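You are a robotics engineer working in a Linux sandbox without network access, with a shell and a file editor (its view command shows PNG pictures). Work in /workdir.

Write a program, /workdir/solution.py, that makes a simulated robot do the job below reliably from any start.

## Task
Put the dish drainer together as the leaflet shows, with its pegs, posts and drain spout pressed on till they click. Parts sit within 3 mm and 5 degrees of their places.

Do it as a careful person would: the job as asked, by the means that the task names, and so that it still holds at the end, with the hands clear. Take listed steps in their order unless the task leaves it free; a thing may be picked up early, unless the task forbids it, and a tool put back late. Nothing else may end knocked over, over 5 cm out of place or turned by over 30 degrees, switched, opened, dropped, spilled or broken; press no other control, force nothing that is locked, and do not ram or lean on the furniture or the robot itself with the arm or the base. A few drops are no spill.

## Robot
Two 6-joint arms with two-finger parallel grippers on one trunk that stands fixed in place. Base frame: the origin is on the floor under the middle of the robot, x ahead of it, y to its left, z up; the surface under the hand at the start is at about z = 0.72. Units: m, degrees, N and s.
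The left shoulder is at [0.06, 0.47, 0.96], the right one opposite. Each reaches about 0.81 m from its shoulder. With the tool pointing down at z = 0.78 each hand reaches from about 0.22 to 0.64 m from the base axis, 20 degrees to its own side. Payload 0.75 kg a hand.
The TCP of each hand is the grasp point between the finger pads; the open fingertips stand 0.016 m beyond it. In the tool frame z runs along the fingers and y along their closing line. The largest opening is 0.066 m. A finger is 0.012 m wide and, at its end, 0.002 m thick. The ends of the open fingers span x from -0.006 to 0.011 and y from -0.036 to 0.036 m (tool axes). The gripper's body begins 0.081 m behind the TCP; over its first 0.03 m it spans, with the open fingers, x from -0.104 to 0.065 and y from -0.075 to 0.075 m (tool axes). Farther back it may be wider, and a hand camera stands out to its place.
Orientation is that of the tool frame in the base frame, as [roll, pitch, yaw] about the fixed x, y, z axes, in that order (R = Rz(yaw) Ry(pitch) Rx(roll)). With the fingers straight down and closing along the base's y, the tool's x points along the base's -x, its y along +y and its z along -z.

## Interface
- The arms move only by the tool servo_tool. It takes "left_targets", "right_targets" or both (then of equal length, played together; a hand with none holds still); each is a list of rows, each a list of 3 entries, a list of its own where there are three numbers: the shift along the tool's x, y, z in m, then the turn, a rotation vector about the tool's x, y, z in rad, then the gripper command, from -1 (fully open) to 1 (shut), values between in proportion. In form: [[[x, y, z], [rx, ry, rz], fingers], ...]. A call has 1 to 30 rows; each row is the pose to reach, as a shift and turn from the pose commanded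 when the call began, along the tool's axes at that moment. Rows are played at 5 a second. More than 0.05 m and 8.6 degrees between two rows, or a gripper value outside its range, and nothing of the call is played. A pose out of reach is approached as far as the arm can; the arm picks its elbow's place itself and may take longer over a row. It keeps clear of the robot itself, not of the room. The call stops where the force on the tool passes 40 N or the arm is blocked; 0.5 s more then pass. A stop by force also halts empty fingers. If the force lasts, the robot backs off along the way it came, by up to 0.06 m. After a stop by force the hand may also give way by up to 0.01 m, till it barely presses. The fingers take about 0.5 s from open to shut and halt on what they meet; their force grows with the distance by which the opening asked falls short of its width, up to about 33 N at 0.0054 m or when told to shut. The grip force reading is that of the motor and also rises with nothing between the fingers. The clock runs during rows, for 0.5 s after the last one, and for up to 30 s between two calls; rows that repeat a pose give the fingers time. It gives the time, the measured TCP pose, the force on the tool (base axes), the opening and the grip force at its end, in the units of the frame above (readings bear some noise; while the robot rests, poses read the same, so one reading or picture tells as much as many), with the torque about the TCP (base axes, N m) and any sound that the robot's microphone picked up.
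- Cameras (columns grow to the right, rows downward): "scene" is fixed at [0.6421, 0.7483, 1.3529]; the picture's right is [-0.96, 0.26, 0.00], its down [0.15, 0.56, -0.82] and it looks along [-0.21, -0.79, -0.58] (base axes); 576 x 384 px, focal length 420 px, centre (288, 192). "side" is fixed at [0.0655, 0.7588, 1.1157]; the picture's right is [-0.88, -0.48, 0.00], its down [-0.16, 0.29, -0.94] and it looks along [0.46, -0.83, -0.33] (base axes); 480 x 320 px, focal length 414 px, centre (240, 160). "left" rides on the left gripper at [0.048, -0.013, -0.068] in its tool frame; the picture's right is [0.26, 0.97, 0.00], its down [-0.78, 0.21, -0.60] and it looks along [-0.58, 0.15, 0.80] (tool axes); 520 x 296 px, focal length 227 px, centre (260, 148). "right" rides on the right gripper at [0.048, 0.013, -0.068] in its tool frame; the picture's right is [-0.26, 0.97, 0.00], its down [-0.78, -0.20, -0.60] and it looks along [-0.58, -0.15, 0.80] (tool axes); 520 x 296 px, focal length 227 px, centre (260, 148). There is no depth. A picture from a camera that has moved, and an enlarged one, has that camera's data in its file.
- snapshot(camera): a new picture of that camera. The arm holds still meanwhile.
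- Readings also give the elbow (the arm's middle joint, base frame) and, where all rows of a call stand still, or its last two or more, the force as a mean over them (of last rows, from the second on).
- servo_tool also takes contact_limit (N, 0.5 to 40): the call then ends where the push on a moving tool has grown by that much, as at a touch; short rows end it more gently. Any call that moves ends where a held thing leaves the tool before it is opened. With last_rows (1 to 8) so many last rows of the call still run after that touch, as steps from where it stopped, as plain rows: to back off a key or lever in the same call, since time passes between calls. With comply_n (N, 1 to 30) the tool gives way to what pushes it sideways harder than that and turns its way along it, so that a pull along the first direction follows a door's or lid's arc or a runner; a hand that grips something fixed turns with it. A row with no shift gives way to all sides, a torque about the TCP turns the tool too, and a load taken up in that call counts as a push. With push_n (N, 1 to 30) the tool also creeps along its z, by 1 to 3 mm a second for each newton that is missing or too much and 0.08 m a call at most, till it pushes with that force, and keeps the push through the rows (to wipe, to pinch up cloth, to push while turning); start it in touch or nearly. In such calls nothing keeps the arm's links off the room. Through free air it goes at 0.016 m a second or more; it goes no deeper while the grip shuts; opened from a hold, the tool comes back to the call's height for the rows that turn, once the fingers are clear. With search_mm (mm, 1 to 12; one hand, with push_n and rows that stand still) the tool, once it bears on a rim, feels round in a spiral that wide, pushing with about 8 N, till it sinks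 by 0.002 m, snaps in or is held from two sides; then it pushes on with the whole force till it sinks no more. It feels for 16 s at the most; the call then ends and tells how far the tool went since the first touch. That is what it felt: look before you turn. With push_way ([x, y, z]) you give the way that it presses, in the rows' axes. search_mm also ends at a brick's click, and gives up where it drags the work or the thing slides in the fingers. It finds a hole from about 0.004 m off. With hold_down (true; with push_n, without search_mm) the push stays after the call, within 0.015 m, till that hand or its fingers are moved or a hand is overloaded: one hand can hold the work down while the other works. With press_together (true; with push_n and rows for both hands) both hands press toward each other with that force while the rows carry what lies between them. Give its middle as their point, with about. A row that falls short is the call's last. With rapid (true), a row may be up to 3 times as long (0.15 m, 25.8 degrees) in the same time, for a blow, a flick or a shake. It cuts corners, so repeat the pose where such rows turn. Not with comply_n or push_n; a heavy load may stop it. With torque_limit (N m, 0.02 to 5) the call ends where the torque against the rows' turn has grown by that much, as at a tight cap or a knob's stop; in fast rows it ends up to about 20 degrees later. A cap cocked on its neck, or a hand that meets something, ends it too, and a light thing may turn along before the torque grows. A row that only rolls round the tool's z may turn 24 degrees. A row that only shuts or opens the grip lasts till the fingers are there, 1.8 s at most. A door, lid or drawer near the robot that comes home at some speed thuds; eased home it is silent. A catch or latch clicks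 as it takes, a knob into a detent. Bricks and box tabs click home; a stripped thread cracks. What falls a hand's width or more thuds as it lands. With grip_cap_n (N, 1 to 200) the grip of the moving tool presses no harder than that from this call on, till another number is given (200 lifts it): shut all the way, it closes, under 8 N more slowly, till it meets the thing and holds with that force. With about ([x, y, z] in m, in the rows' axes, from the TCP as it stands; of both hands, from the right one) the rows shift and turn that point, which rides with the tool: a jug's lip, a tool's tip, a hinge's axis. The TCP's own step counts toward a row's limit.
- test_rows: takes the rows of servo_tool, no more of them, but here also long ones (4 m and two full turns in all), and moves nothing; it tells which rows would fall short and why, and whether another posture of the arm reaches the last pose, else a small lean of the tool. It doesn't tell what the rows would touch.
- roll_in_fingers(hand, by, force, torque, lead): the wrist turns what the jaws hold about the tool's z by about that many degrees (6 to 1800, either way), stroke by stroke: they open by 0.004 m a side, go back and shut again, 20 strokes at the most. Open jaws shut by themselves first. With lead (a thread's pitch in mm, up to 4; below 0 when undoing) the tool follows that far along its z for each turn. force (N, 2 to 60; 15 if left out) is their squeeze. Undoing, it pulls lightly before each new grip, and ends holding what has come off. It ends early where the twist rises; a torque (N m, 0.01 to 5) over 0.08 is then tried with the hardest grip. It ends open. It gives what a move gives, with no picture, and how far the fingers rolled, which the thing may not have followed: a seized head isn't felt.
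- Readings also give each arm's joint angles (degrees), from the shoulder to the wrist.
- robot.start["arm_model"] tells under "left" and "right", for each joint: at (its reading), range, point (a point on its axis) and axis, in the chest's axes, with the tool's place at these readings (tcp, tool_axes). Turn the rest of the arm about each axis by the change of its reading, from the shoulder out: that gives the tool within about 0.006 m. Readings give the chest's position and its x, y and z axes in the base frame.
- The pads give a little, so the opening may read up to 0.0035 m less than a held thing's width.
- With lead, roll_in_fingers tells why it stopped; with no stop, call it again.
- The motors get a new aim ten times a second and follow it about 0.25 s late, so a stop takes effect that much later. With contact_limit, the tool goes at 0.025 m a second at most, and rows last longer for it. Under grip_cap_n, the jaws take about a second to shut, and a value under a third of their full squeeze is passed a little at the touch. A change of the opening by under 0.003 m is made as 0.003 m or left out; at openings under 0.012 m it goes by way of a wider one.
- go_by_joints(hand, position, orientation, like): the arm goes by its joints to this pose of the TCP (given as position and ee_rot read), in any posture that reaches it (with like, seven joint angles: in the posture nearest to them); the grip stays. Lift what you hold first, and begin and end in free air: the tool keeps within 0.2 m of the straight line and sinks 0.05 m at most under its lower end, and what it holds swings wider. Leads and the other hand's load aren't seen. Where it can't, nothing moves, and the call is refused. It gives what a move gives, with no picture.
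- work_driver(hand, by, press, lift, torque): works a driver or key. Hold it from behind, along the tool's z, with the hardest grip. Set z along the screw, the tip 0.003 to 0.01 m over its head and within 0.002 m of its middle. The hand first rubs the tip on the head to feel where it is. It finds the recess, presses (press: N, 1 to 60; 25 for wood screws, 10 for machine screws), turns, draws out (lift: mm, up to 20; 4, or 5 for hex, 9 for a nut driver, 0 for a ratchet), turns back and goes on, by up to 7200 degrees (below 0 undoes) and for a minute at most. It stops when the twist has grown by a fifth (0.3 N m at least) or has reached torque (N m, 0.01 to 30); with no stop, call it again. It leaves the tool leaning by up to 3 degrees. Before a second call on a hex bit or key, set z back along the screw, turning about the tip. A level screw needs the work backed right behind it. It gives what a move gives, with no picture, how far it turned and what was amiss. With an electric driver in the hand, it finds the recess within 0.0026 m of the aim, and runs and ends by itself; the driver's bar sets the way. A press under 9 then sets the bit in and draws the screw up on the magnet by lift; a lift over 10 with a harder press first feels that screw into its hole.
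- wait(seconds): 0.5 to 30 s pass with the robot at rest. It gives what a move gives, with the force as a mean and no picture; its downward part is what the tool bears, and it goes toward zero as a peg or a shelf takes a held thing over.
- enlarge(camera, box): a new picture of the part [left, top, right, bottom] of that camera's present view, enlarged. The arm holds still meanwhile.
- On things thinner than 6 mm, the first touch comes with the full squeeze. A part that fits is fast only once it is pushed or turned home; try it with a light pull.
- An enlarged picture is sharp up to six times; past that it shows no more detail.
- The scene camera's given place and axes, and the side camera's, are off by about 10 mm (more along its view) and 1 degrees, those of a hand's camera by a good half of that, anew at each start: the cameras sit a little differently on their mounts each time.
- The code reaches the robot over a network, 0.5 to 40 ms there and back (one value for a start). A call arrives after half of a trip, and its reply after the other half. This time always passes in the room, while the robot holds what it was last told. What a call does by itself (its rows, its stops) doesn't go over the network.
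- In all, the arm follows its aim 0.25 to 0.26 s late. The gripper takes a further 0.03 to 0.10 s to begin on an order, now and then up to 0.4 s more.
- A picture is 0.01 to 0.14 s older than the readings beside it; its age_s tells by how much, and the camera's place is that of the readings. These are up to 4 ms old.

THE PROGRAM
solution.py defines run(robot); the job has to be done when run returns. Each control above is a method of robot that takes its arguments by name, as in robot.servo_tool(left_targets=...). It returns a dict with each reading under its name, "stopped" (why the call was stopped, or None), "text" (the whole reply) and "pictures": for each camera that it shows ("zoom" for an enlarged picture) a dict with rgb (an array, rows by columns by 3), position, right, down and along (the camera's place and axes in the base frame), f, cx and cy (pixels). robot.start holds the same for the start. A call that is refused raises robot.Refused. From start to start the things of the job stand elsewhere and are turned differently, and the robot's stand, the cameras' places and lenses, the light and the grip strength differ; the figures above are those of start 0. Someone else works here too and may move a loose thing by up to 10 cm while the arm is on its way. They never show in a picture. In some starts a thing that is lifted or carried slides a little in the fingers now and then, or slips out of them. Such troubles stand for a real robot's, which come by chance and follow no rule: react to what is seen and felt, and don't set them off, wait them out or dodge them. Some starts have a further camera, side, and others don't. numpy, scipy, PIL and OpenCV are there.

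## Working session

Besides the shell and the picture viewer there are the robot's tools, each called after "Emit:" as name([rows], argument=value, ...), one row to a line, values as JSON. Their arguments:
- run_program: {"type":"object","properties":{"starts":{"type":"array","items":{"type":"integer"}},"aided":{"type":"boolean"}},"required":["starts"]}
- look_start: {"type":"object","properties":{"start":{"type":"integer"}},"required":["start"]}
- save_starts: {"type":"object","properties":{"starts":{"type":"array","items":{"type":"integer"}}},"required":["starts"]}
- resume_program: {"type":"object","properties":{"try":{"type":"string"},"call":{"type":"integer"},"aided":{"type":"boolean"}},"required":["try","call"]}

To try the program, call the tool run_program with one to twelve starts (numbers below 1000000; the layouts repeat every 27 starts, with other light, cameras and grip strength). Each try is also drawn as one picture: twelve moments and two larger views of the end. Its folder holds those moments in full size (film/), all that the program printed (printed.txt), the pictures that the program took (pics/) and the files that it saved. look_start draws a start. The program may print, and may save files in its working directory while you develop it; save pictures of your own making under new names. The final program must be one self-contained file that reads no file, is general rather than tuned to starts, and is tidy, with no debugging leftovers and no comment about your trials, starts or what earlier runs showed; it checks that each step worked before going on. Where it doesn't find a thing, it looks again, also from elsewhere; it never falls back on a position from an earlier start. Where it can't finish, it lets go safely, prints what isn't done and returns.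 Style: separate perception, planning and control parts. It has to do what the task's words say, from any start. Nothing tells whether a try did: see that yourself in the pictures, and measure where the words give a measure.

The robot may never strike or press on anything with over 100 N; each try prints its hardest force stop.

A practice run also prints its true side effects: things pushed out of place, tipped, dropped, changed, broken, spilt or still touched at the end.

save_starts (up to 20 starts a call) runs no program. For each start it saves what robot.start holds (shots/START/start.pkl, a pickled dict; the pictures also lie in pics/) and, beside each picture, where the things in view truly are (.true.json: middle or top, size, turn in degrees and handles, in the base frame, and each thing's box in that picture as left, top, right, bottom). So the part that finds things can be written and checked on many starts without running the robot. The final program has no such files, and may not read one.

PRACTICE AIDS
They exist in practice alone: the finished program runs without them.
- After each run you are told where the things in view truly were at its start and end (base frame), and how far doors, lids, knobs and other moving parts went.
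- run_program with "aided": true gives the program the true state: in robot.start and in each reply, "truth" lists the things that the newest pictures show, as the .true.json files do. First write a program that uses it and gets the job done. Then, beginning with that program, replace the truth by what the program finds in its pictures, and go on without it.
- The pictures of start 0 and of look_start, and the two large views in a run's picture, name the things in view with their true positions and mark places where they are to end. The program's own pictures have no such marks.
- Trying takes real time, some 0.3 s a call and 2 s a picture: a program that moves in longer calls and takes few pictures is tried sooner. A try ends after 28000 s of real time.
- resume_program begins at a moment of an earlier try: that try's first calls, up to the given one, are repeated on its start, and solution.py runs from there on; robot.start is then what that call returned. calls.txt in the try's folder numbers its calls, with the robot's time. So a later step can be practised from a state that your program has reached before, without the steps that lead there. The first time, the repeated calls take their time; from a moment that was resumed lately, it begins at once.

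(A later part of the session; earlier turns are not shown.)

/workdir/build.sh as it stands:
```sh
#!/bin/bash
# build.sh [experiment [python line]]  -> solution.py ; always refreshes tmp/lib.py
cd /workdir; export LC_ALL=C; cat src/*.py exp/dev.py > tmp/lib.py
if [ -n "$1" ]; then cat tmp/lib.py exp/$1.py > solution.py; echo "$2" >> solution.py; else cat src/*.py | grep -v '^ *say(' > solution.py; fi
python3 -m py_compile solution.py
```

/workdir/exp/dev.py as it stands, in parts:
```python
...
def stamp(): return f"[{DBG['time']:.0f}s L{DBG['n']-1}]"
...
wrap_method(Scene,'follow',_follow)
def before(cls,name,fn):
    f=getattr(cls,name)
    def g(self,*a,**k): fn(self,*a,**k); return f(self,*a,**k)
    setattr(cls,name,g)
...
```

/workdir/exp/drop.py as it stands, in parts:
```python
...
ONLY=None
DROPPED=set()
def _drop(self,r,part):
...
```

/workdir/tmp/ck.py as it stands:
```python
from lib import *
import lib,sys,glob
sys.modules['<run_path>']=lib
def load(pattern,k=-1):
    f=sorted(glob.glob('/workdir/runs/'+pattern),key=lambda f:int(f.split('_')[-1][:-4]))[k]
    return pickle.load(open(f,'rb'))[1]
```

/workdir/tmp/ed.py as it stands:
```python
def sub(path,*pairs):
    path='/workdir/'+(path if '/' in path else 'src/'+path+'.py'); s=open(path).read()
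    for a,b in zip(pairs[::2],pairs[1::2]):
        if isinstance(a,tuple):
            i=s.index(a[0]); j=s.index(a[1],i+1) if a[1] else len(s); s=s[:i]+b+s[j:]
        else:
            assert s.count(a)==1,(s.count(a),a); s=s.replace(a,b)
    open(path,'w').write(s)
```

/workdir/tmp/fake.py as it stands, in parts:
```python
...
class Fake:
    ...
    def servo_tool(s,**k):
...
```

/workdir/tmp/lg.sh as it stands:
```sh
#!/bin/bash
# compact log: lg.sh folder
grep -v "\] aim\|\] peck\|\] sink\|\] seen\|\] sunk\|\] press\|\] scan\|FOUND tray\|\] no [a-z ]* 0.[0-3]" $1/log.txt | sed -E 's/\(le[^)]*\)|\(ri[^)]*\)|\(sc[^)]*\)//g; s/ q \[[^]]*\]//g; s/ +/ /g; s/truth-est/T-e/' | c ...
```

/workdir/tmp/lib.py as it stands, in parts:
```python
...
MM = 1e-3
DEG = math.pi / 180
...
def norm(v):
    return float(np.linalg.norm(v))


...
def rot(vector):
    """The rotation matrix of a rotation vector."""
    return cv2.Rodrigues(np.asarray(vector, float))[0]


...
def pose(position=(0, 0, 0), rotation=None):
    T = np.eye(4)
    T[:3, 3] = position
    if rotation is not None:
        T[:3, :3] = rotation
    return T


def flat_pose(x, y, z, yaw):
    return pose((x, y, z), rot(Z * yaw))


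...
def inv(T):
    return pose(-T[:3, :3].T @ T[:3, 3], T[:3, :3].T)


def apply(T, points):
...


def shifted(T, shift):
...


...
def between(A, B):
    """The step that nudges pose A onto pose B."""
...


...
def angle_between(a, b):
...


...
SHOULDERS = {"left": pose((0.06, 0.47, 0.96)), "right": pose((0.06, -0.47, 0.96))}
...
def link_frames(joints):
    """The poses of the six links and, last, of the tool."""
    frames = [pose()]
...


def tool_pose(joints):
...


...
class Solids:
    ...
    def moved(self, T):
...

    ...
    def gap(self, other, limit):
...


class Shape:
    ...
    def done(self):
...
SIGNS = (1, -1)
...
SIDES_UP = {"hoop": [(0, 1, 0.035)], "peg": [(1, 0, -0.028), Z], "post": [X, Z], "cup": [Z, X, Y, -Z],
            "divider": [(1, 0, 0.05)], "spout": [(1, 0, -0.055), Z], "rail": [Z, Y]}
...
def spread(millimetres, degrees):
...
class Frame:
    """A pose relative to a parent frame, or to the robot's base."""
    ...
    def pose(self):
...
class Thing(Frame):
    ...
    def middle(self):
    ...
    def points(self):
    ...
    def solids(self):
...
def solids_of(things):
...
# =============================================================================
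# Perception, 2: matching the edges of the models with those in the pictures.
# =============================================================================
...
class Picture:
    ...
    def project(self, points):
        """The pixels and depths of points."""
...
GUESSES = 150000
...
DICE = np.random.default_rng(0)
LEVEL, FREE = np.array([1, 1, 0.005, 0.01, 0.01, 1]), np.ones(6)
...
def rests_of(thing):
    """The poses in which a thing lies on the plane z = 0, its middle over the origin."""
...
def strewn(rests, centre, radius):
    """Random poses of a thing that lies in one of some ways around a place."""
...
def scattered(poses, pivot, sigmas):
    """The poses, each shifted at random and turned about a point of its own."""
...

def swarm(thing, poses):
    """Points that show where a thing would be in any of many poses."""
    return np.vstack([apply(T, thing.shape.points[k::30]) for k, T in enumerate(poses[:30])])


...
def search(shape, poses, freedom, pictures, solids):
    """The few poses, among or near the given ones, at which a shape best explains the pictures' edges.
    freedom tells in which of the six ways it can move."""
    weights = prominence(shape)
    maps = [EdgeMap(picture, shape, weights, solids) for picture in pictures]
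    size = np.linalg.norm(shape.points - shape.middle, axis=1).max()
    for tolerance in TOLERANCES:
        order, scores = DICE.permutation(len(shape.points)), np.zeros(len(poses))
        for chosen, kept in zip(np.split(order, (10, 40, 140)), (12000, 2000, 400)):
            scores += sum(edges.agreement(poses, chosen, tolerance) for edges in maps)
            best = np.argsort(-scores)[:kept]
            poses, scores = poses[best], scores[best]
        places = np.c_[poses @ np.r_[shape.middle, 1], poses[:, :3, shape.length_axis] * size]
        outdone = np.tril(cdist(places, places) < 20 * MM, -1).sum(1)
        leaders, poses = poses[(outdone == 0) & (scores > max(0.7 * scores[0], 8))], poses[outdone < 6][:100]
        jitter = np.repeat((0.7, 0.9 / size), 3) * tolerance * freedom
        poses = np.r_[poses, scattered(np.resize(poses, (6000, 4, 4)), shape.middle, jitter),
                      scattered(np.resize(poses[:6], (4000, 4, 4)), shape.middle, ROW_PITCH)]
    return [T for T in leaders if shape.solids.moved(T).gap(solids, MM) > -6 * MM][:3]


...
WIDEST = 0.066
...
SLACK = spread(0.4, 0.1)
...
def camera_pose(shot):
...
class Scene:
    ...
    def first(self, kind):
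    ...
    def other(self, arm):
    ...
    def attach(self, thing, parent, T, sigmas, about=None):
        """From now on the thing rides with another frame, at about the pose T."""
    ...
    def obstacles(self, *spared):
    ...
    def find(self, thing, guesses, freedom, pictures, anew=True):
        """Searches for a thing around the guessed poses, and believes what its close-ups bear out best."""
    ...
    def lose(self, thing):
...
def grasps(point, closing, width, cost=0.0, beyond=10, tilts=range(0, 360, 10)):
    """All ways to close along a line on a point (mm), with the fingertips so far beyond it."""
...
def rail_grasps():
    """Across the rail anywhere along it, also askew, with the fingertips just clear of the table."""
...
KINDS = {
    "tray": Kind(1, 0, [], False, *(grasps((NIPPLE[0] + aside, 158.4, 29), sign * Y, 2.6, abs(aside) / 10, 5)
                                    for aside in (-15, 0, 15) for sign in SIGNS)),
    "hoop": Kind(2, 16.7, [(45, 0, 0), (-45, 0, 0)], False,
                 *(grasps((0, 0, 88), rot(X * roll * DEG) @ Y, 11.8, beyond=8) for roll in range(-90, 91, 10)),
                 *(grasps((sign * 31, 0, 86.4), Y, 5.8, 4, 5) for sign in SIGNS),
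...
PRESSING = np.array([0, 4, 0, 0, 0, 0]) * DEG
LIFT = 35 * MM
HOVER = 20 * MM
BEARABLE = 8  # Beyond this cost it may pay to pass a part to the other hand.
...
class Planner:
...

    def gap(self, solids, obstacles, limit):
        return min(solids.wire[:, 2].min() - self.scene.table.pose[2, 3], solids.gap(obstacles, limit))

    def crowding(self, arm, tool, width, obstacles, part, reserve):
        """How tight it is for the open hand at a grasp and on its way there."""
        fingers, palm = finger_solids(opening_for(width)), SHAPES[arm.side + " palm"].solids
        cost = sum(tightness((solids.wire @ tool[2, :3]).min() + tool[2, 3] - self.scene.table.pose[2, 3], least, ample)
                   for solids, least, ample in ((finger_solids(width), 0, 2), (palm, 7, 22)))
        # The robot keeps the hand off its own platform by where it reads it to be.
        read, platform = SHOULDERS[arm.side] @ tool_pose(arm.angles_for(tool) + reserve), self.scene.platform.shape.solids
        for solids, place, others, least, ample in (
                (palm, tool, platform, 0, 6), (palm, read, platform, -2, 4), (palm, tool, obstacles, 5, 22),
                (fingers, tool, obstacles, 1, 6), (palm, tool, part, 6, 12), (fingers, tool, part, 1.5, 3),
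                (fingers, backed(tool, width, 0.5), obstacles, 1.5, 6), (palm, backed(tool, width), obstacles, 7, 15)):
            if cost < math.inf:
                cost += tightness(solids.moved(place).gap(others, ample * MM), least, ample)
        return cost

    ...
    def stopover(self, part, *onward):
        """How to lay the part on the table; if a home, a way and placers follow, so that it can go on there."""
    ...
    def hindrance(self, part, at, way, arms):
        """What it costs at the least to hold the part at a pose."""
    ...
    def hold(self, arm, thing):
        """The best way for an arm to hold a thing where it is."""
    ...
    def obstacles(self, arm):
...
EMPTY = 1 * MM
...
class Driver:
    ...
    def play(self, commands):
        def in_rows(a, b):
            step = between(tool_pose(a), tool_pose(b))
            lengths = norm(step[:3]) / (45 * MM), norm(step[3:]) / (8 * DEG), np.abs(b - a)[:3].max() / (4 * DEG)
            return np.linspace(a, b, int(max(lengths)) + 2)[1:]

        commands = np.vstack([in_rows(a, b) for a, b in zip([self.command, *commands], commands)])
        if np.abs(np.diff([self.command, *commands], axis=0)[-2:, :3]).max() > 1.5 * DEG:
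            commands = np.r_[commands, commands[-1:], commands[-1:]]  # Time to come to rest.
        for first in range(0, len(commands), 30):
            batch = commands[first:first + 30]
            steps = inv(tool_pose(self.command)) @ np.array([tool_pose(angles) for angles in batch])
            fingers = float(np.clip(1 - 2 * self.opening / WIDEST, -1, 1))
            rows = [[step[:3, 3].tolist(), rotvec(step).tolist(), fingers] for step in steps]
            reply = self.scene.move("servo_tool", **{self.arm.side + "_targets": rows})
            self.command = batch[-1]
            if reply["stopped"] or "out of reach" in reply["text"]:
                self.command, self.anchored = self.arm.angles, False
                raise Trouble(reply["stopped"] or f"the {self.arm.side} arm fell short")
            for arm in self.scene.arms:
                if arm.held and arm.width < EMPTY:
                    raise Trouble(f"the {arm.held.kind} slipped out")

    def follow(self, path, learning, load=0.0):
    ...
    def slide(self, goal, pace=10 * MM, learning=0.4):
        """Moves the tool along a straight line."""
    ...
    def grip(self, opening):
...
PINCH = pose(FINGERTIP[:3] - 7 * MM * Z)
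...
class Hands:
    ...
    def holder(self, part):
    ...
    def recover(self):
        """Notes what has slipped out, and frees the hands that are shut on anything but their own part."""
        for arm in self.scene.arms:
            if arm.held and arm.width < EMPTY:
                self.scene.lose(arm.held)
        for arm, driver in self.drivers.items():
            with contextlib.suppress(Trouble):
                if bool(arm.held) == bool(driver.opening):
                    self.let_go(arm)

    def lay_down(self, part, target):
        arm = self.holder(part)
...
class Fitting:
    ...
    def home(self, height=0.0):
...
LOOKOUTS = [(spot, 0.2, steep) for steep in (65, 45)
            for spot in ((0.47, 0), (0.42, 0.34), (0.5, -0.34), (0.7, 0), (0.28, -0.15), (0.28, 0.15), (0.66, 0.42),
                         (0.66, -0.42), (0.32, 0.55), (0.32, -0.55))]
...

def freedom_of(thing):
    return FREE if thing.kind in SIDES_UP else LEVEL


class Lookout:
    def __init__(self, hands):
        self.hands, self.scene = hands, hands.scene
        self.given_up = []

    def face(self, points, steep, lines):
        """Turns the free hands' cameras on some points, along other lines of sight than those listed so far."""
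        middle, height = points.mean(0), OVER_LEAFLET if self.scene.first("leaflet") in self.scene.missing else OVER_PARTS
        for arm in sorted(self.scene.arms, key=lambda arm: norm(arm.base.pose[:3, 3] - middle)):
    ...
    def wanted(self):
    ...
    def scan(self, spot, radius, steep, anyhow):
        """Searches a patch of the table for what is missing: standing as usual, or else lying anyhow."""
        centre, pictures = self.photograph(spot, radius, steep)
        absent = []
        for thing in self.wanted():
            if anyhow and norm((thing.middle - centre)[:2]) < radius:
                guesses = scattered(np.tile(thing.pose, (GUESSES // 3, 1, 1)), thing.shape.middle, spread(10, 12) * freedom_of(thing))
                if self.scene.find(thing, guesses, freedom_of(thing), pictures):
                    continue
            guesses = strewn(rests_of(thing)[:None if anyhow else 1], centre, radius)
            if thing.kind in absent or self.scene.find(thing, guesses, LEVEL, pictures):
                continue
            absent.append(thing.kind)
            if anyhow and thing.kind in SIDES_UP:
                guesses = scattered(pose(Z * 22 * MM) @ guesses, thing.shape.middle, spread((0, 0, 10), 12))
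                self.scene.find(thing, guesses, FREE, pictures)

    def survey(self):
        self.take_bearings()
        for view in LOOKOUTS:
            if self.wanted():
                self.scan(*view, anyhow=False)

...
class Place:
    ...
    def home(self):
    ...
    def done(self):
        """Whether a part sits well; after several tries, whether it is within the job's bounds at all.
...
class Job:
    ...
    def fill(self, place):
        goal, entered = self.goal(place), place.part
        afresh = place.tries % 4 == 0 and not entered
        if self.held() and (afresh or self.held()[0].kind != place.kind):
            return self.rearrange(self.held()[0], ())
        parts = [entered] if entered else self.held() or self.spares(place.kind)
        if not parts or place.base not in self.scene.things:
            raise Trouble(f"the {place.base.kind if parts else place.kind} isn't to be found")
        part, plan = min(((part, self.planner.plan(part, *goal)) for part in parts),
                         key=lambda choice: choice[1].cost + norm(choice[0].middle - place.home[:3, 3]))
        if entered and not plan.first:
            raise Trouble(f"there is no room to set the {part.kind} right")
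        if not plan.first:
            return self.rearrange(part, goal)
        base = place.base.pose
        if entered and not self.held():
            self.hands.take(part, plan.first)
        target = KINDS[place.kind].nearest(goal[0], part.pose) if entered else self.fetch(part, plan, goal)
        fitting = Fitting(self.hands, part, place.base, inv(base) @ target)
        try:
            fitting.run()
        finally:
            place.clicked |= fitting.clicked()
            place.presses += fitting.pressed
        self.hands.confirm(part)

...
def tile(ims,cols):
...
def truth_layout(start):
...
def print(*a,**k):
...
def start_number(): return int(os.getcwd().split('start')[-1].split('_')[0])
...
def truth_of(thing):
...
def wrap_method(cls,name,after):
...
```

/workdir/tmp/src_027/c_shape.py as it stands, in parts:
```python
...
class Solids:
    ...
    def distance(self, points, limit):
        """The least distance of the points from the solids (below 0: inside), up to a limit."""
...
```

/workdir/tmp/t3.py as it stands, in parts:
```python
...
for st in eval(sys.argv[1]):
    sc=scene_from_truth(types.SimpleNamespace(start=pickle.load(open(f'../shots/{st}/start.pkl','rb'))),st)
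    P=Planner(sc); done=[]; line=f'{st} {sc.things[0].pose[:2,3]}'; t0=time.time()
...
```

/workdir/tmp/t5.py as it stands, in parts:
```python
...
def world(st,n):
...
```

```bash
cd /workdir; grep -B2 "leant" runs/028_start92/log.txt | cut -c1-330;  tmp/lg.sh runs/028_start92 130 | tail -22 | uniq -c | grep -v WAIT | cut -c1-140; cd tmp; python3 mont.py m.jpg 2 0.8 $(ls ../runs/028_start85/film/* | tail -2) ; ls ../runs/028_start85/film | tail -3
```

```text
[516s L26] no hoop 0.45(le.50 ri.71 sc.12 si.51 c0.77) 0.42(le.58 ri.48 sc.11 si.52 c0.84) 0.39(le.50 ri.34 sc.12 si.60 c0.81)  9s
[516s L26] scan [ 0.5  -0.34] [ 0.2 45. ] {'anyhow': True}
   TEXT ['the right forearm leant on something, up to 24 N', 'stops so far: 1', 'stopped in row 10 (right hand): the arm was blocked (forearm on something outside); the commanded pose is now the measured one']
--
[628s L31] no hoop 0.16  5s
[628s L31] scan [ 0.66 -0.42] [ 0.2 45. ] {'anyhow': True}
   TEXT ['the right forearm leant on something, up to 28 N', 'stops so far: 2', 'stopped in row 8 (right hand): the arm was blocked; the commanded pose is now the measured one']
      1 [855s L59] DONE hoop [ 0.51 -0.17 -0.19] [-0.02 -0.14 -0.04] T-e [-3.72 1.86 0.53] tilt 0 yaw 90.0
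      1 [860s L62] follow hoop [0.21, 0.64] True
      1 [883s L65] follow hoop [0.74, 0.77] True
      1 [893s L67] DONE hoop [-0.29 0.44 -0.31] [ 0.08 -0.03 -0.05] T-e [-3.74 1.9 0.8 ] tilt 0 yaw -90.0
      1 [893s L68] ===== hoop 0 l tilt 0 roll -0 at [0, 0, 88] -> l tilt 0 roll 0
      1 [930s L74] follow hoop [0.64, 0.68] True
      1 [951s L78] DONE hoop [ 0.3 0.11 -0.13] [-0.37 -0.04 -0.03] T-e [-4.81 2.43 0.85] tilt 0 yaw -90.0
      4 Trying again: the hoop isn't to be found
      6 Trying again: the hoop isn't to be found
      1 Not done: hoop, peg, peg, peg, cup, divider, spout, post, post, post, post, rail, rail
      1 real 1209.217175245285
09_1021s.png
10_1211s.png
11_1421s.png
```

View /workdir/tmp/m.jpg

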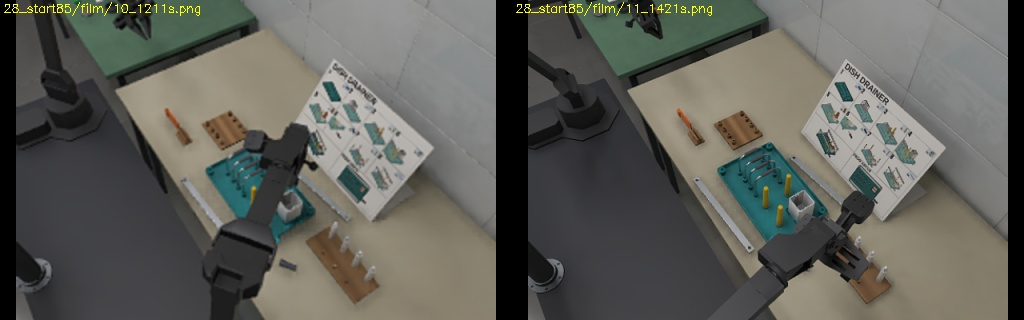

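```bash
cd /workdir; sed -n '/^def leaflet/,$p' src/d_models.py | grep -v "^$" | sed '/^def finger/,/^def limb/d' | cut -c1-170; cd tmp; cat > r4.py <<'EOF'
from ck import *
P=pickle.load(open('../runs/028_start92/plays.pkl','rb'))
job=load('028_start92/ck_*',0); sc=job.scene
print(sc.first('leaflet').pose,sc.first('tray').pose[:3,3])
for p in P:
    if p['side']=='right' and (515<p['t0']<530 or 626<p['t0']<640):
        F=[SHOULDERS['right']@f for f in link_frames(p['q'])]
        print(p['t0'],p['q']/DEG,p['c'][-1]/DEG,[f[:3,3] for f in F[2:5]],(SHOULDERS['right']@tool_pose(p['q']))[:3,3],p['F'])
EOF
python3 r4.py
```

```text
def leaflet_shape():
    s = Shape(PAPER)
    sheet = [(0, -210, 7.5), (0, 210, 7.5), (148.5, 210, 264.7), (148.5, -210, 264.7)]
    for start, end in zip(sheet, sheet[1:] + sheet[:1]):
        s.line(start, end, 30)
    s.solid(sheet + [(x + 5.2, y, z - 3) for x, y, z in sheet])
    s.block((5, -210, 0), (192, 210, 1.5))
    s.solid([(x, y, z) for y in (-190, 190) for x, z in ((5, 0), (192, 0), (150, 255))])
    return s.done()
def platform_shape():
    """What the arms stand on."""
    s = Shape(BLACK)
    for y in range(-600, 600, 150):
        s.block((-240, y, 773), (180, y + 150, 833), (0, 1, 0))
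    for shoulder in SHOULDERS.values():
        s.rod(shoulder[:3, 3] / MM - 120 * Z, shoulder[:3, 3] / MM, 80)
    return s.done()
    s = Shape(BLACK)
    for k in range(3):
        s.rod(end / MM * k / 3, end / MM * (k + 1) / 3, radius)
    return s.done()
SHAPES = {"tray": tray_shape(), "hoop": hoop_shape(), "peg": peg_shape(), "post": post_shape(), "cup": cup_shape(),
          "divider": divider_shape(), "spout": spout_shape(), "rail": rail_shape(), "peg board": peg_board_shape(),
          "hoop board": hoop_board_shape(), "divider stand": divider_stand_shape(), "leaflet": leaflet_shape(),
          "finger": finger_shape(1), "thumb": finger_shape(-1), "left palm": palm_shape(-14),
          "right palm": palm_shape(14), "upper arm": limb_shape(UPPER_ARM, 50), "forearm": limb_shape(X * FOREARM, 34),
          "platform": platform_shape()}
def seat(x, y, z, yaw=0.0):
    return flat_pose(x * MM, y * MM, z * MM, yaw)
# What is on the table, with the parts that each holder carries.
KIT = (("tray", []), ("leaflet", []),
       ("peg board", [("post", seat(26, y, 8)) if y % 52 else ("peg", seat(-26, y, 8)) for y in range(-78, 79, 26)]),
       ("hoop board", [("hoop", seat(0, y, 8)) for y in (-48, -16, 16, 48)]),
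       ("divider stand", [("divider", seat(0, 0, 8))]), ("cup", []), ("rail", []), ("rail", []), ("spout", []))
# Which of a part's own directions may point up when it lies loose, the likeliest first.
SIDES_UP = {"hoop": [(0, 1, 0.035)], "peg": [(1, 0, -0.028), Z], "post": [X, Z], "cup": [Z, X, Y, -Z],
            "divider": [(1, 0, 0.05)], "spout": [(1, 0, -0.055), Z], "rail": [Z, Y]}
[[ 0.99  0.15  0.    0.6 ]
 [-0.15  0.99 -0.    0.19]
 [-0.    0.    1.    0.72]
 [ 0.    0.    0.    1.  ]] [0.39 0.1  0.72]
516.4 [-19.    27.8   83.67  56.51  93.88  55.71] [-30.41  24.92  84.43  56.2   95.1   56.39] [array([ 0.24, -0.53,  1.2 ]), array([ 0.51, -0.62,  1.09]), array([ 0.51, -0.62,  1.09])] [ 0.51 -0.45  0.99] [-7.5  2.7  0.6]
627.6 [-17.37  41.43  70.    68.08  69.13  96.34] [-38.69  38.6   73.43  67.47  76.7  101.39] [array([ 0.29, -0.54,  1.15]), array([ 0.56, -0.63,  1.04]), array([ 0.56, -0.63,  1.04])] [ 0.65 -0.47  0.95] [-8.2  3.1  0.9]
```

```bash
cd /workdir/tmp; python3 mont.py m.jpg 3 0.8 $(ls ../runs/028_start92/film/* | sed -n '7p') ../shots/11/pics/000_scene.png $(ls ../shots/11/pics/000_side.png)
```

```text
(no output)
```

View /workdir/tmp/m.jpg

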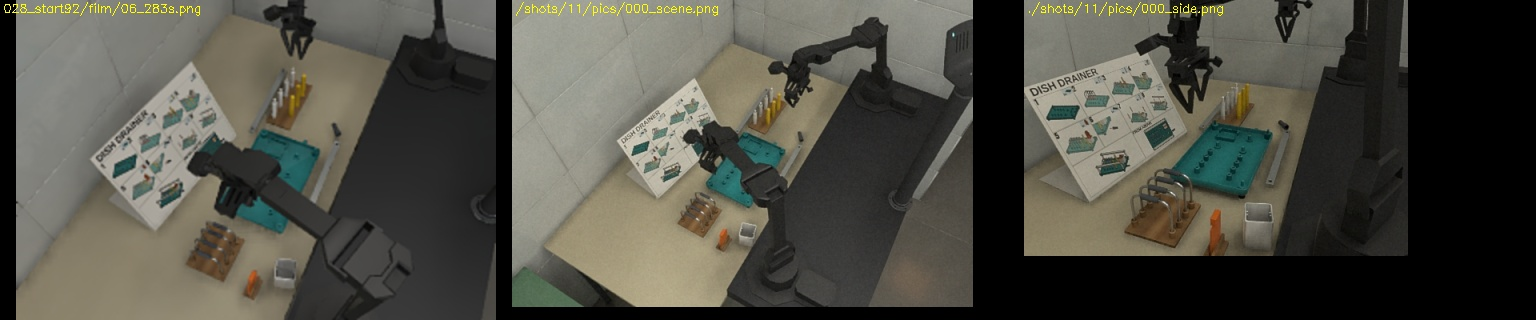

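```bash
cd /workdir/tmp; cat > r5.py <<'EOF'
from lib import *
ims=[]
for st in range(27):
    s=pickle.load(open(f'../shots/{st}/start.pkl','rb'))['pictures']['scene']; c=truth_layout(st)[0][1][:3,3]
    p=Picture(s,'scene',Frame(camera_pose(s))); im=s['rgb'][:,:,::-1].copy()
    R=np.array([(-.25,-.7,0),(.45,-.7,0),(.45,.7,0),(-.25,.7,0),(-.25,-.7,0)])+c
    pts=np.vstack([np.linspace(a,b,40) for a,b in zip(R,R[1:])]); px,d=p.project(pts)
    for q in px[d>0.1]: cv2.circle(im,tuple(q.astype(int)),2,(0,0,255),-1)
    cv2.putText(im,str(st),(5,35),0,1.2,(0,255,255),3)
    ims.append(cv2.resize(im,None,fx=.5,fy=.5,interpolation=cv2.INTER_AREA))
cv2.imwrite('m.jpg',tile(ims,6))
EOF
python3 r5.py
```

```text
(no output)
```

View /workdir/tmp/m.jpg

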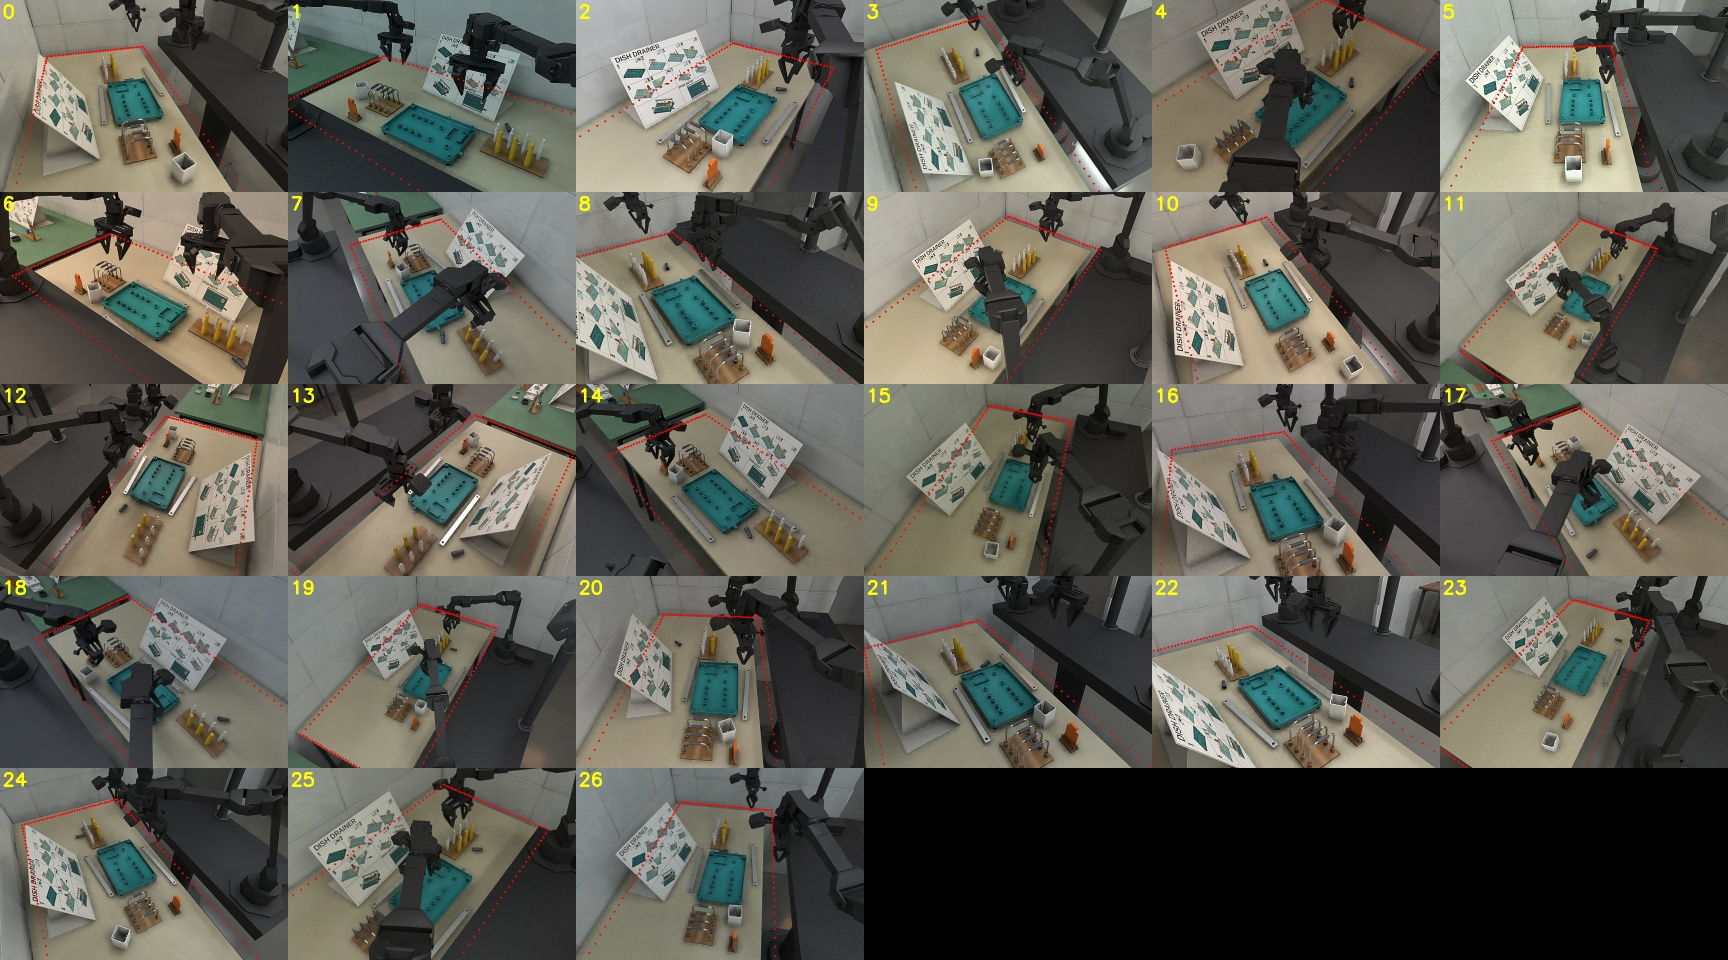

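```bash
cd /workdir/tmp; cat > e.py <<'EOF'
from ed import sub
sub('k_plan',('    def gap(self, solids','    def crowding'),'''    def gap(self, solids, obstacles, limit):
        """How far solids keep from the obstacles, from the table and from its far edges, where walls may be."""
        tray, top = self.scene.first("tray"), self.scene.table.pose[2, 3]
        x, y, length = (0.4, 0, 1.24) if tray in self.scene.missing else (*tray.middle[:2], BENCH_LENGTH)
        low, high = solids.wire.min(0), solids.wire.max(0)
        return min(low[2] - top, x + BENCH_BEHIND - high[0], length / 2 - max(high[1] - y, y - low[1]), solids.gap(obstacles, limit))

''','LIFT = 35 * MM\n','BENCH_LENGTH, BENCH_BEHIND = 1.44, 0.47\nLIFT = 35 * MM\n')
sub('exp/dev.py','def before(cls','''_glance0=Hands.review
def _glance(self,part,*a,**k):
    T=part.local; r=_glance0(self,part,*a,**k); d=between(inv(T)@PINCH,inv(part.local)@PINCH)
    if norm(d[:3])>2*MM or angle_between(T[:3,2],part.local[:3,2])>3.5*DEG: print(stamp(),'SLID',part.kind,d[:3]/MM,d[3:]/DEG,sys._getframe(1).f_code.co_name)
    return r
Hands.review=_glance
import sys
def before(cls''')
EOF
python3 e.py; cd ..; ./build.sh main; cd tmp; cat > t7.py <<'EOF'
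from t5 import *
rng=np.random.default_rng(int(sys.argv[2]))
N={'hoop':3,'peg':6,'cup':7,'divider':8,'spout':9,'post':13,'rail':15}
for kind in sys.argv[1].split(','):
  line=kind+':'; t0=time.time()
  for trial in range(int(sys.argv[3])):
    st=int(rng.integers(27)); sc,places,done,P=world(st,N[kind]); p=places[N[kind]]
    part=[t for t in sc.things if t.kind==kind and t not in done][0]; rests=rests_of(part); obs=solids_of(sc.obstacles(part))
    k=int(rng.integers(len(rests))) if kind in('cup','spout','rail') else 0
    while True:
        T=flat_pose(*(part.middle[:2]+rng.uniform(-.1,.1,2)),0.72,rng.uniform(0,6.28))@rests[k]
        if part.shape.solids.moved(T).gap(obs,0.01)>1*MM and T[0,3]>sc.first('tray').middle[0]-.22: break
    sc.attach(part,sc.table,T,SLACK); K=KINDS[kind]
    goal=(p.home,p.home[:3,2]*(K.mouth+HOVER),[a for a in sc.arms if kind!='spout' or P.hold(sc.other(a),p.base)])
    plan=P.plan(part,*goal)
    if plan.first: line+=f' {plan.cost:.0f}'+('H' if plan.second else '')
    else:
        h=P.hindrance(part,T,Z*LIFT,sc.arms); so=P.stopover(part,*goal)
        line+=f' S{so.cost:.0f}' if so.first else f' [X{h:.0f} L{st} {part.middle[:2]} {k}]'
  print(line,f'{time.time()-t0:.0f}s',flush=True)
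EOF
export OMP_NUM_THREADS=1; timeout 570 python3 t7.py hoop,peg,spout,rail 0 8 > o1.txt & timeout 570 python3 t7.py divider,post,cup 0 8 > o2.txt; wait; cat o1.txt o2.txt
```

```text
hoop: [Xinf L22 [0.44 0.14] 0] [Xinf L17 [0.6  0.08] 0] [Xinf L14 [0.56 0.11] 0] [Xinf L0 [0.56 0.09] 0] [Xinf L8 [0.54 0.15] 0] [Xinf L0 [0.55 0.09] 0] [Xinf L20 [0.47 0.15] 0] [Xinf L26 [0.52 0.03] 0] 7s
peg: [Xinf L8 [ 0.41 -0.51] 0] [Xinf L23 [ 0.51 -0.19] 0] [Xinf L9 [ 0.45 -0.44] 0] [Xinf L22 [ 0.41 -0.33] 0] [Xinf L26 [ 0.61 -0.55] 0] [Xinf L5 [ 0.42 -0.25] 0] [Xinf L0 [ 0.62 -0.49] 0] [Xinf L15 [ 0.39 -0.31] 0] 6s
spout: 2 2 2 0 1 8 [Xinf L20 [ 0.8  -0.27] 1] 2 2s
rail: 0 0 2 [Xinf L21 [ 0.28 -0.13] 1] [Xinf L19 [ 0.25 -0.21] 1] 0 [Xinf L7 [ 0.29 -0.05] 1] 5 16s
divider: [X1 L22 [0.3  0.24] 0] S1 S1 S6 [X1 L20 [0.29 0.4 ] 0] S1 S5 S1 33s
post: 3 [Xinf L15 [ 0.59 -0.4 ] 0] 3 3 3 3 3 S1 5s
cup: 10H 10H 7H [X0 L23 [0.48 0.5 ] 3] 7H 6H 6H 12H 56s
```

```bash
cd /workdir/tmp; sed -n '/^def hoop_shape/,/^def leaflet/p' ../src/d_models.py | grep -v "^$\|return s.done\|Shape(" | cut -c1-150
```

```text
def hoop_shape():
    for a in SIGNS:
        s.rod((a * 45, 0, 0), (a * 45, 0, 65.6), 2.9, 16)
        s.ring((a * 45, 0, 0), 2.6, 6)
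        s.arc((a * 22.6, 0, 65.6), a * X, Z, 22.4, 7, 2.9, math.pi / 2)
        bend = [(a * (22.6 + 22.4 * math.cos(t)), 0, 65.6 + 22.4 * math.sin(t)) for t in np.linspace(0, 1.7, 5)]
        for start, end in zip(bend, bend[1:]):
            s.rod(start, end, 2.6)
    s.paint = GREY
    s.rod((-19.8, 0, 88), (19.8, 0, 88), 5.9, 12)
    for a in SIGNS:
        s.ring((a * 19.8, 0, 88), 5.6, 14, X)
def peg_shape():
    s.ring((0, 0, 0), 9.25, 18)
    s.rod((0, 0, 0), (0, 0, 16), 9.45, 4)
    s.rod((0, 0, 16), (0, 0, 94.7), 9.45, 20, 7.2)
    s.arc((0, 0, 94.7), X, Y, 1.9, 14, 5.3)
    s.rod((0, 0, 94.7), (0, 0, 99.7), 7.2, 0, 3.7)
def post_shape():
    s.ring((0, 0, 0), 7.8, 18)
    s.stud(0, 0, 0, 70, 8, 20)
    s.stud(0, 0, 70, 86.3, 4.1, 4)
def cup_shape():
    s.outline(26.6, 26.6, 74.1, 4.3, (10, 10, 2), 1.2)
    s.outline(27, 27, 1, 4.5, (8, 8, 1), 1)
    s.block((-26, -26, 0), (26, 26, 3))
    for a in SIGNS:
        s.block((a * 27.8, -24, 0.5), (a * 25.5, 24, 74.6))
        s.block((-24, a * 27.8, 0.5), (24, a * 25.5, 74.6))
        for b in SIGNS:
            s.line((a * 22.4, b * 22.4, 0), (a * 22.4, b * 22.4, 74), 10, 5.5)
            s.solid([(a * x, b * y, z) for z in (0.5, 74.6)
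                     for x, y in ((27.8, 23.5), (26.3, 26.3), (23.5, 27.8), (23.5, 25.5), (25.5, 23.5))])
            s.block((a * 3, b * 26, 2), (a * 5, b * 21.1, 71.3), (1, 2, 8))
def divider_shape():
    s.block((-1.85, -24.15, 0), (1.85, 24.15, 74), (1, 10, 14))
    s.block((-5.65, -13.4, 74), (5.65, 13.4, 91.3), (3, 8, 5))
def spout_shape():
    s.ring((0, 0, 0), 10.1, 20)
    s.stud(0, 0, 0, 15.4, 10.35, 7)
    s.stud(0, 0, 15.4, 49.7, 8.3, 12)
def rail_shape():
    s.block((-156.8, -9.8, 0), (156.8, 9.8, 12.5), (40, 5, 2))
    for a in SIGNS:
        s.ring((a * 145, 0, 12.5), 4.9, 16)
def peg_board_shape():
    s.block((-44.8, -109.8, 0), (44.8, 109.8, 7.7), (12, 26, 1))
    for y in range(-78, 79, 26):
        x, radius = (26, 4) if y % 52 else (-26, 4.8)
        s.rod((x, y, 7.7), (x, y, 21), radius)
def hoop_board_shape():
    s.block((-59.9, -67.8, 0), (59.9, 67.8, 7.7), (16, 18, 1))
    for x, y in itertools.product((-45, 45), (-48, -16, 16, 48)):
        s.stud(x, y, 7.7, 24.7, 7.5)
def divider_stand_shape():
    s.block((-18, -30, 0), (18, 30, 7.7), (6, 10, 1))
    for a in SIGNS:
        s.block((a * 3, -30, 7.7), (a * 9, 30, 25), (1, 8, 2))
def leaflet_shape():
```

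```bash
cd /workdir/tmp; sed -n '/^class Solids/,/^class Shape/p' ../src/c_shape.py | grep -v "^$" | sed '/def cast/,/def gap/{/def gap/!d}' | cut -c1-170; cat > e.py <<'EOF'
from ed import sub
sub('j_parts','''                 *(grasps((sign * 31, 0, 86.4)''','''                 *(grasps((0, 0, 88), rot(X * roll * DEG) @ Y, 11.8, 4, 3) for roll in (-90, -75, 75, 90)),
                 *(grasps((sign * 31, 0, 86.4)''',
'''                grasps((0, 0, 42), Y, 18, 0.3)),''','''                grasps((0, 0, 42), Y, 18, 0.3), *(grasps((0, 0, height), Y, 17, 4, 4.5) for height in (80, 55, 25))),''',
'''False, rail_grasps()),''','''False, rail_grasps(),
                 *(grasps((along, 0, 6.2), sign * Z, 12.5, 8, 6) for along in (-70, 0, 70) for sign in SIGNS)),''')
EOF
python3 e.py; cd ..; ./build.sh main; cd tmp; sed -i "s/and T\[0,3\]>sc.first('tray').middle\[0\]-.22: break/and T[0,3]>max(.24,sc.first('tray').middle[0]-.22) and not np.all(np.abs(apply(T,part.shape.points)-sc.first('tray').middle)[:,:2]<(.1,.16),1).any(): break/; s/rng.uniform(-.1,.1,2)/rng.uniform(-.1,.1,2)*(1.6 if kind=='hoop' else 1)/" t7.py
export OMP_NUM_THREADS=1; timeout 570 python3 t7.py hoop,rail 0 8 > o1.txt & timeout 570 python3 t7.py peg 0 12 > o2.txt; wait; cat o1.txt o2.txt
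```

```text
class Solids:
    """A set of convex solids, each bounded by planes, with points along their edges."""
    def __init__(self, normals, offsets, centres, radii, paints, wire):
        self.normals, self.offsets, self.centres = normals, offsets, centres
        self.radii, self.paints, self.wire = radii, paints, wire
    @staticmethod
    def hull(corners, paint):
        planes = ConvexHull(corners).equations
        planes = planes[~np.tril(planes[:, :3] @ planes[:, :3].T > 1 - 1e-7, -1).any(1)]
        on_plane = (np.abs(corners @ planes[:, :3].T + planes[:, 3]) < 1e-7).astype(int)
        wire = [np.linspace(corners[i], corners[j], int(norm(corners[i] - corners[j]) / (5 * MM)) + 2)[1:-1]
                for i, j in zip(*np.nonzero(np.tril(on_plane @ on_plane.T, -1) >= 2))]
        planes = np.resize(planes, (1, FACES, 4))
        centre = corners.mean(0, keepdims=True)
        return Solids(planes[..., :3], planes[..., 3], centre, np.linalg.norm(corners - centre, axis=1).max()[None],
                      np.array([paint]), np.vstack([corners] + wire))
    @staticmethod
    def join(sets):
        return Solids(*(np.concatenate(column) for column in zip(*(vars(s).values() for s in sets))))
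    def moved(self, T):
        normals = self.normals @ T[:3, :3].T
        return Solids(normals, self.offsets - normals @ T[:3, 3], apply(T, self.centres), self.radii, self.paints,
                      apply(T, self.wire))
    def near(self, point, radius):
        """Only what lies within a radius of a point."""
        keep = np.linalg.norm(self.centres - point, axis=1) < self.radii + radius
        return Solids(self.normals[keep], self.offsets[keep], self.centres[keep], self.radii[keep], self.paints[keep],
                      self.wire[cdist([point], self.wire)[0] < radius])
    def gap(self, other, limit):
        middle = self.centres.mean(0)
        other = other.near(middle, np.linalg.norm(self.wire - middle, axis=1).max() + limit)
        return min(self.distance(other.wire, limit), other.distance(self.wire, limit))
class Shape:
hoop: [X4 L22 [0.61 0.37] 0] 7 15H 8 8 12 7 9 13s
rail: 0 0 0 3 1 3 8 0 20s
peg: 7 6 6 9H 7 8 6 6 8 6 8 6 8s
```

```bash
cd /workdir/tmp; cat > e.py <<'EOF'
from ed import sub
sub('fa_find','''def swarm(thing''','''def tumbled(shape, poses, floor, tips):
    """The poses, each tipped by about one of some angles and set down on the table or on something low."""
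    poses, wire = scattered(poses, shape.middle, DICE.choice(tips, (len(poses), 1)) * spread(0, 1)), shape.solids.wire
    lowest = (poses[:, 2, :3] @ wire[DICE.permutation(len(wire))[:60]].T).min(1)
    poses[:, 2, 3] = floor + DICE.uniform(0, 25 * MM, len(poses)) - lowest
    return poses


def swarm(thing''','''    return [T for T in leaders if shape.solids.moved(T).gap(solids, MM) > -6 * MM][:3]''',
'''    return [T for T in leaders if solids.distance(apply(T, shape.points[shape.points[:, 2] > shape.middle[2]]), MM) > -5 * MM][:3]''')
sub('p_task',('        absent = []','    def survey'),'''        absent = []
        for thing in self.wanted():
            if thing.kind not in absent and not any(self.scene.find(thing, *guesses, pictures)
                                                    for guesses in guesses_for(thing, centre, radius, anyhow)):
                absent.append(thing.kind)

''',('def freedom_of','class Lookout'),'''def guesses_for(thing, centre, radius, anyhow):
    """Sets of poses in which to look for a thing in a patch, the likeliest first, each with its freedom."""
    loose = thing.kind in SIDES_UP
    if anyhow and norm((thing.middle - centre)[:2]) < radius:
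        near = scattered(np.tile(thing.pose, (GUESSES // 3, 1, 1)), thing.shape.middle, spread(10, 10) * (FREE if loose else LEVEL))
        yield (np.r_[near, tumbled(thing.shape, near, centre[2], (0, 15))], FREE) if loose else (near, LEVEL)
    lying = strewn(rests_of(thing)[:None if anyhow else 1], centre, radius)
    yield lying, LEVEL
    for tips in ((4, 15), (30, 90)) if anyhow and loose else ():
        yield tumbled(thing.shape, lying, centre[2], tips), FREE


''','''        if not parts or place.base not in self.scene.things:
''','''        if not parts or place.base not in self.scene.things:
            if place.tries <= 2:
                self.lookout.given_up.clear()
''')
sub('n_skill','''        for arm in self.scene.arms:
            if arm.held and arm.width < EMPTY:
                self.scene.lose(arm.held)
''','''        for arm, driver in self.drivers.items():
            with contextlib.suppress(Trouble):
                driver.grip(driver.opening)
            if arm.held and arm.width < EMPTY:
                self.scene.lose(arm.held)
''')
EOF
python3 e.py; grep -n "def distance" -A10 ../src/c_shape.py; grep -n "middle" ../src/c_shape.py; cd ..; ./build.sh drop "MAXT=25"
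```

```text
59:    def distance(self, points, limit):
60-        """The least distance of the points from the solids (below 0: inside), up to a limit."""
61-        m, n = np.nonzero(cdist(self.centres, points) < self.radii[:, None] + limit)
62-        return (np.einsum("kfi,ki->kf", self.normals[m], points[n]) + self.offsets[m]).max(1).min(initial=limit)
63-
64-    def gap(self, other, limit):
65-        middle = self.centres.mean(0)
66-        other = other.near(middle, np.linalg.norm(self.wire - middle, axis=1).max() + limit)
67-        return min(self.distance(other.wire, limit), other.distance(self.wire, limit))
68-
69-
65:        middle = self.centres.mean(0)
66:        other = other.near(middle, np.linalg.norm(self.wire - middle, axis=1).max() + limit)
132:        self.middle = (self.solids.wire.min(0) + self.solids.wire.max(0)) / 2
```

```bash
cd /workdir/tmp; cat > e.py <<'EOF'
from ed import sub
sub('fa_find',('    return [T for T in leaders',None),'''    return [T for T in leaders if shape.solids.moved(T).gap(solids, MM) > -8 * MM][:3]
''')
sub('exp/drop.py',('DROPPED=set()',None),'''DROPPED={}
def _drop(self,r,part):
    if part.kind not in DROPPED:
        DROPPED[part.kind]=part; arm=self.holder(part); d=self.drivers[arm]
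        if start_number()%2: d.slide(shifted(arm.tool.pose,np.array([-0.012,0.004,0.01])))
        print(stamp(),'INJECT drop',part.kind)
        self.scene.robot.servo_tool(**{arm.side+'_targets':[[[0,0,0],[0,0,0],max(1-2*(arm.width+0.008)/WIDEST,-1)]]*5})
        d.opening=arm.width+0.008; d.slide(shifted(arm.tool.pose,Z*0.02)); d.opening=0.0
wrap_method(Hands,'lift',_drop)
_spares=Job.spares
Job.spares=lambda self,kind:[t for t in _spares(self,kind) if t is DROPPED.get(kind,t)]
_next=Job.next_place
def _np(self):
    self.places=[p for p in self.places if p.tries<5 or p.done() or print('HOPELESS',p.kind,truth_of(DROPPED.get(p.kind) or self.scene.first(p.kind)))]
    return _next(self)
Job.next_place=_np
wrap_method(Lookout,'survey',lambda self,r:LOOKOUTS.clear())
''')
EOF
python3 e.py; cd ..; ./build.sh drop "MAXT=40; ONLY=[0,4,7,8,9,10]"
```

```text
(no output)
```

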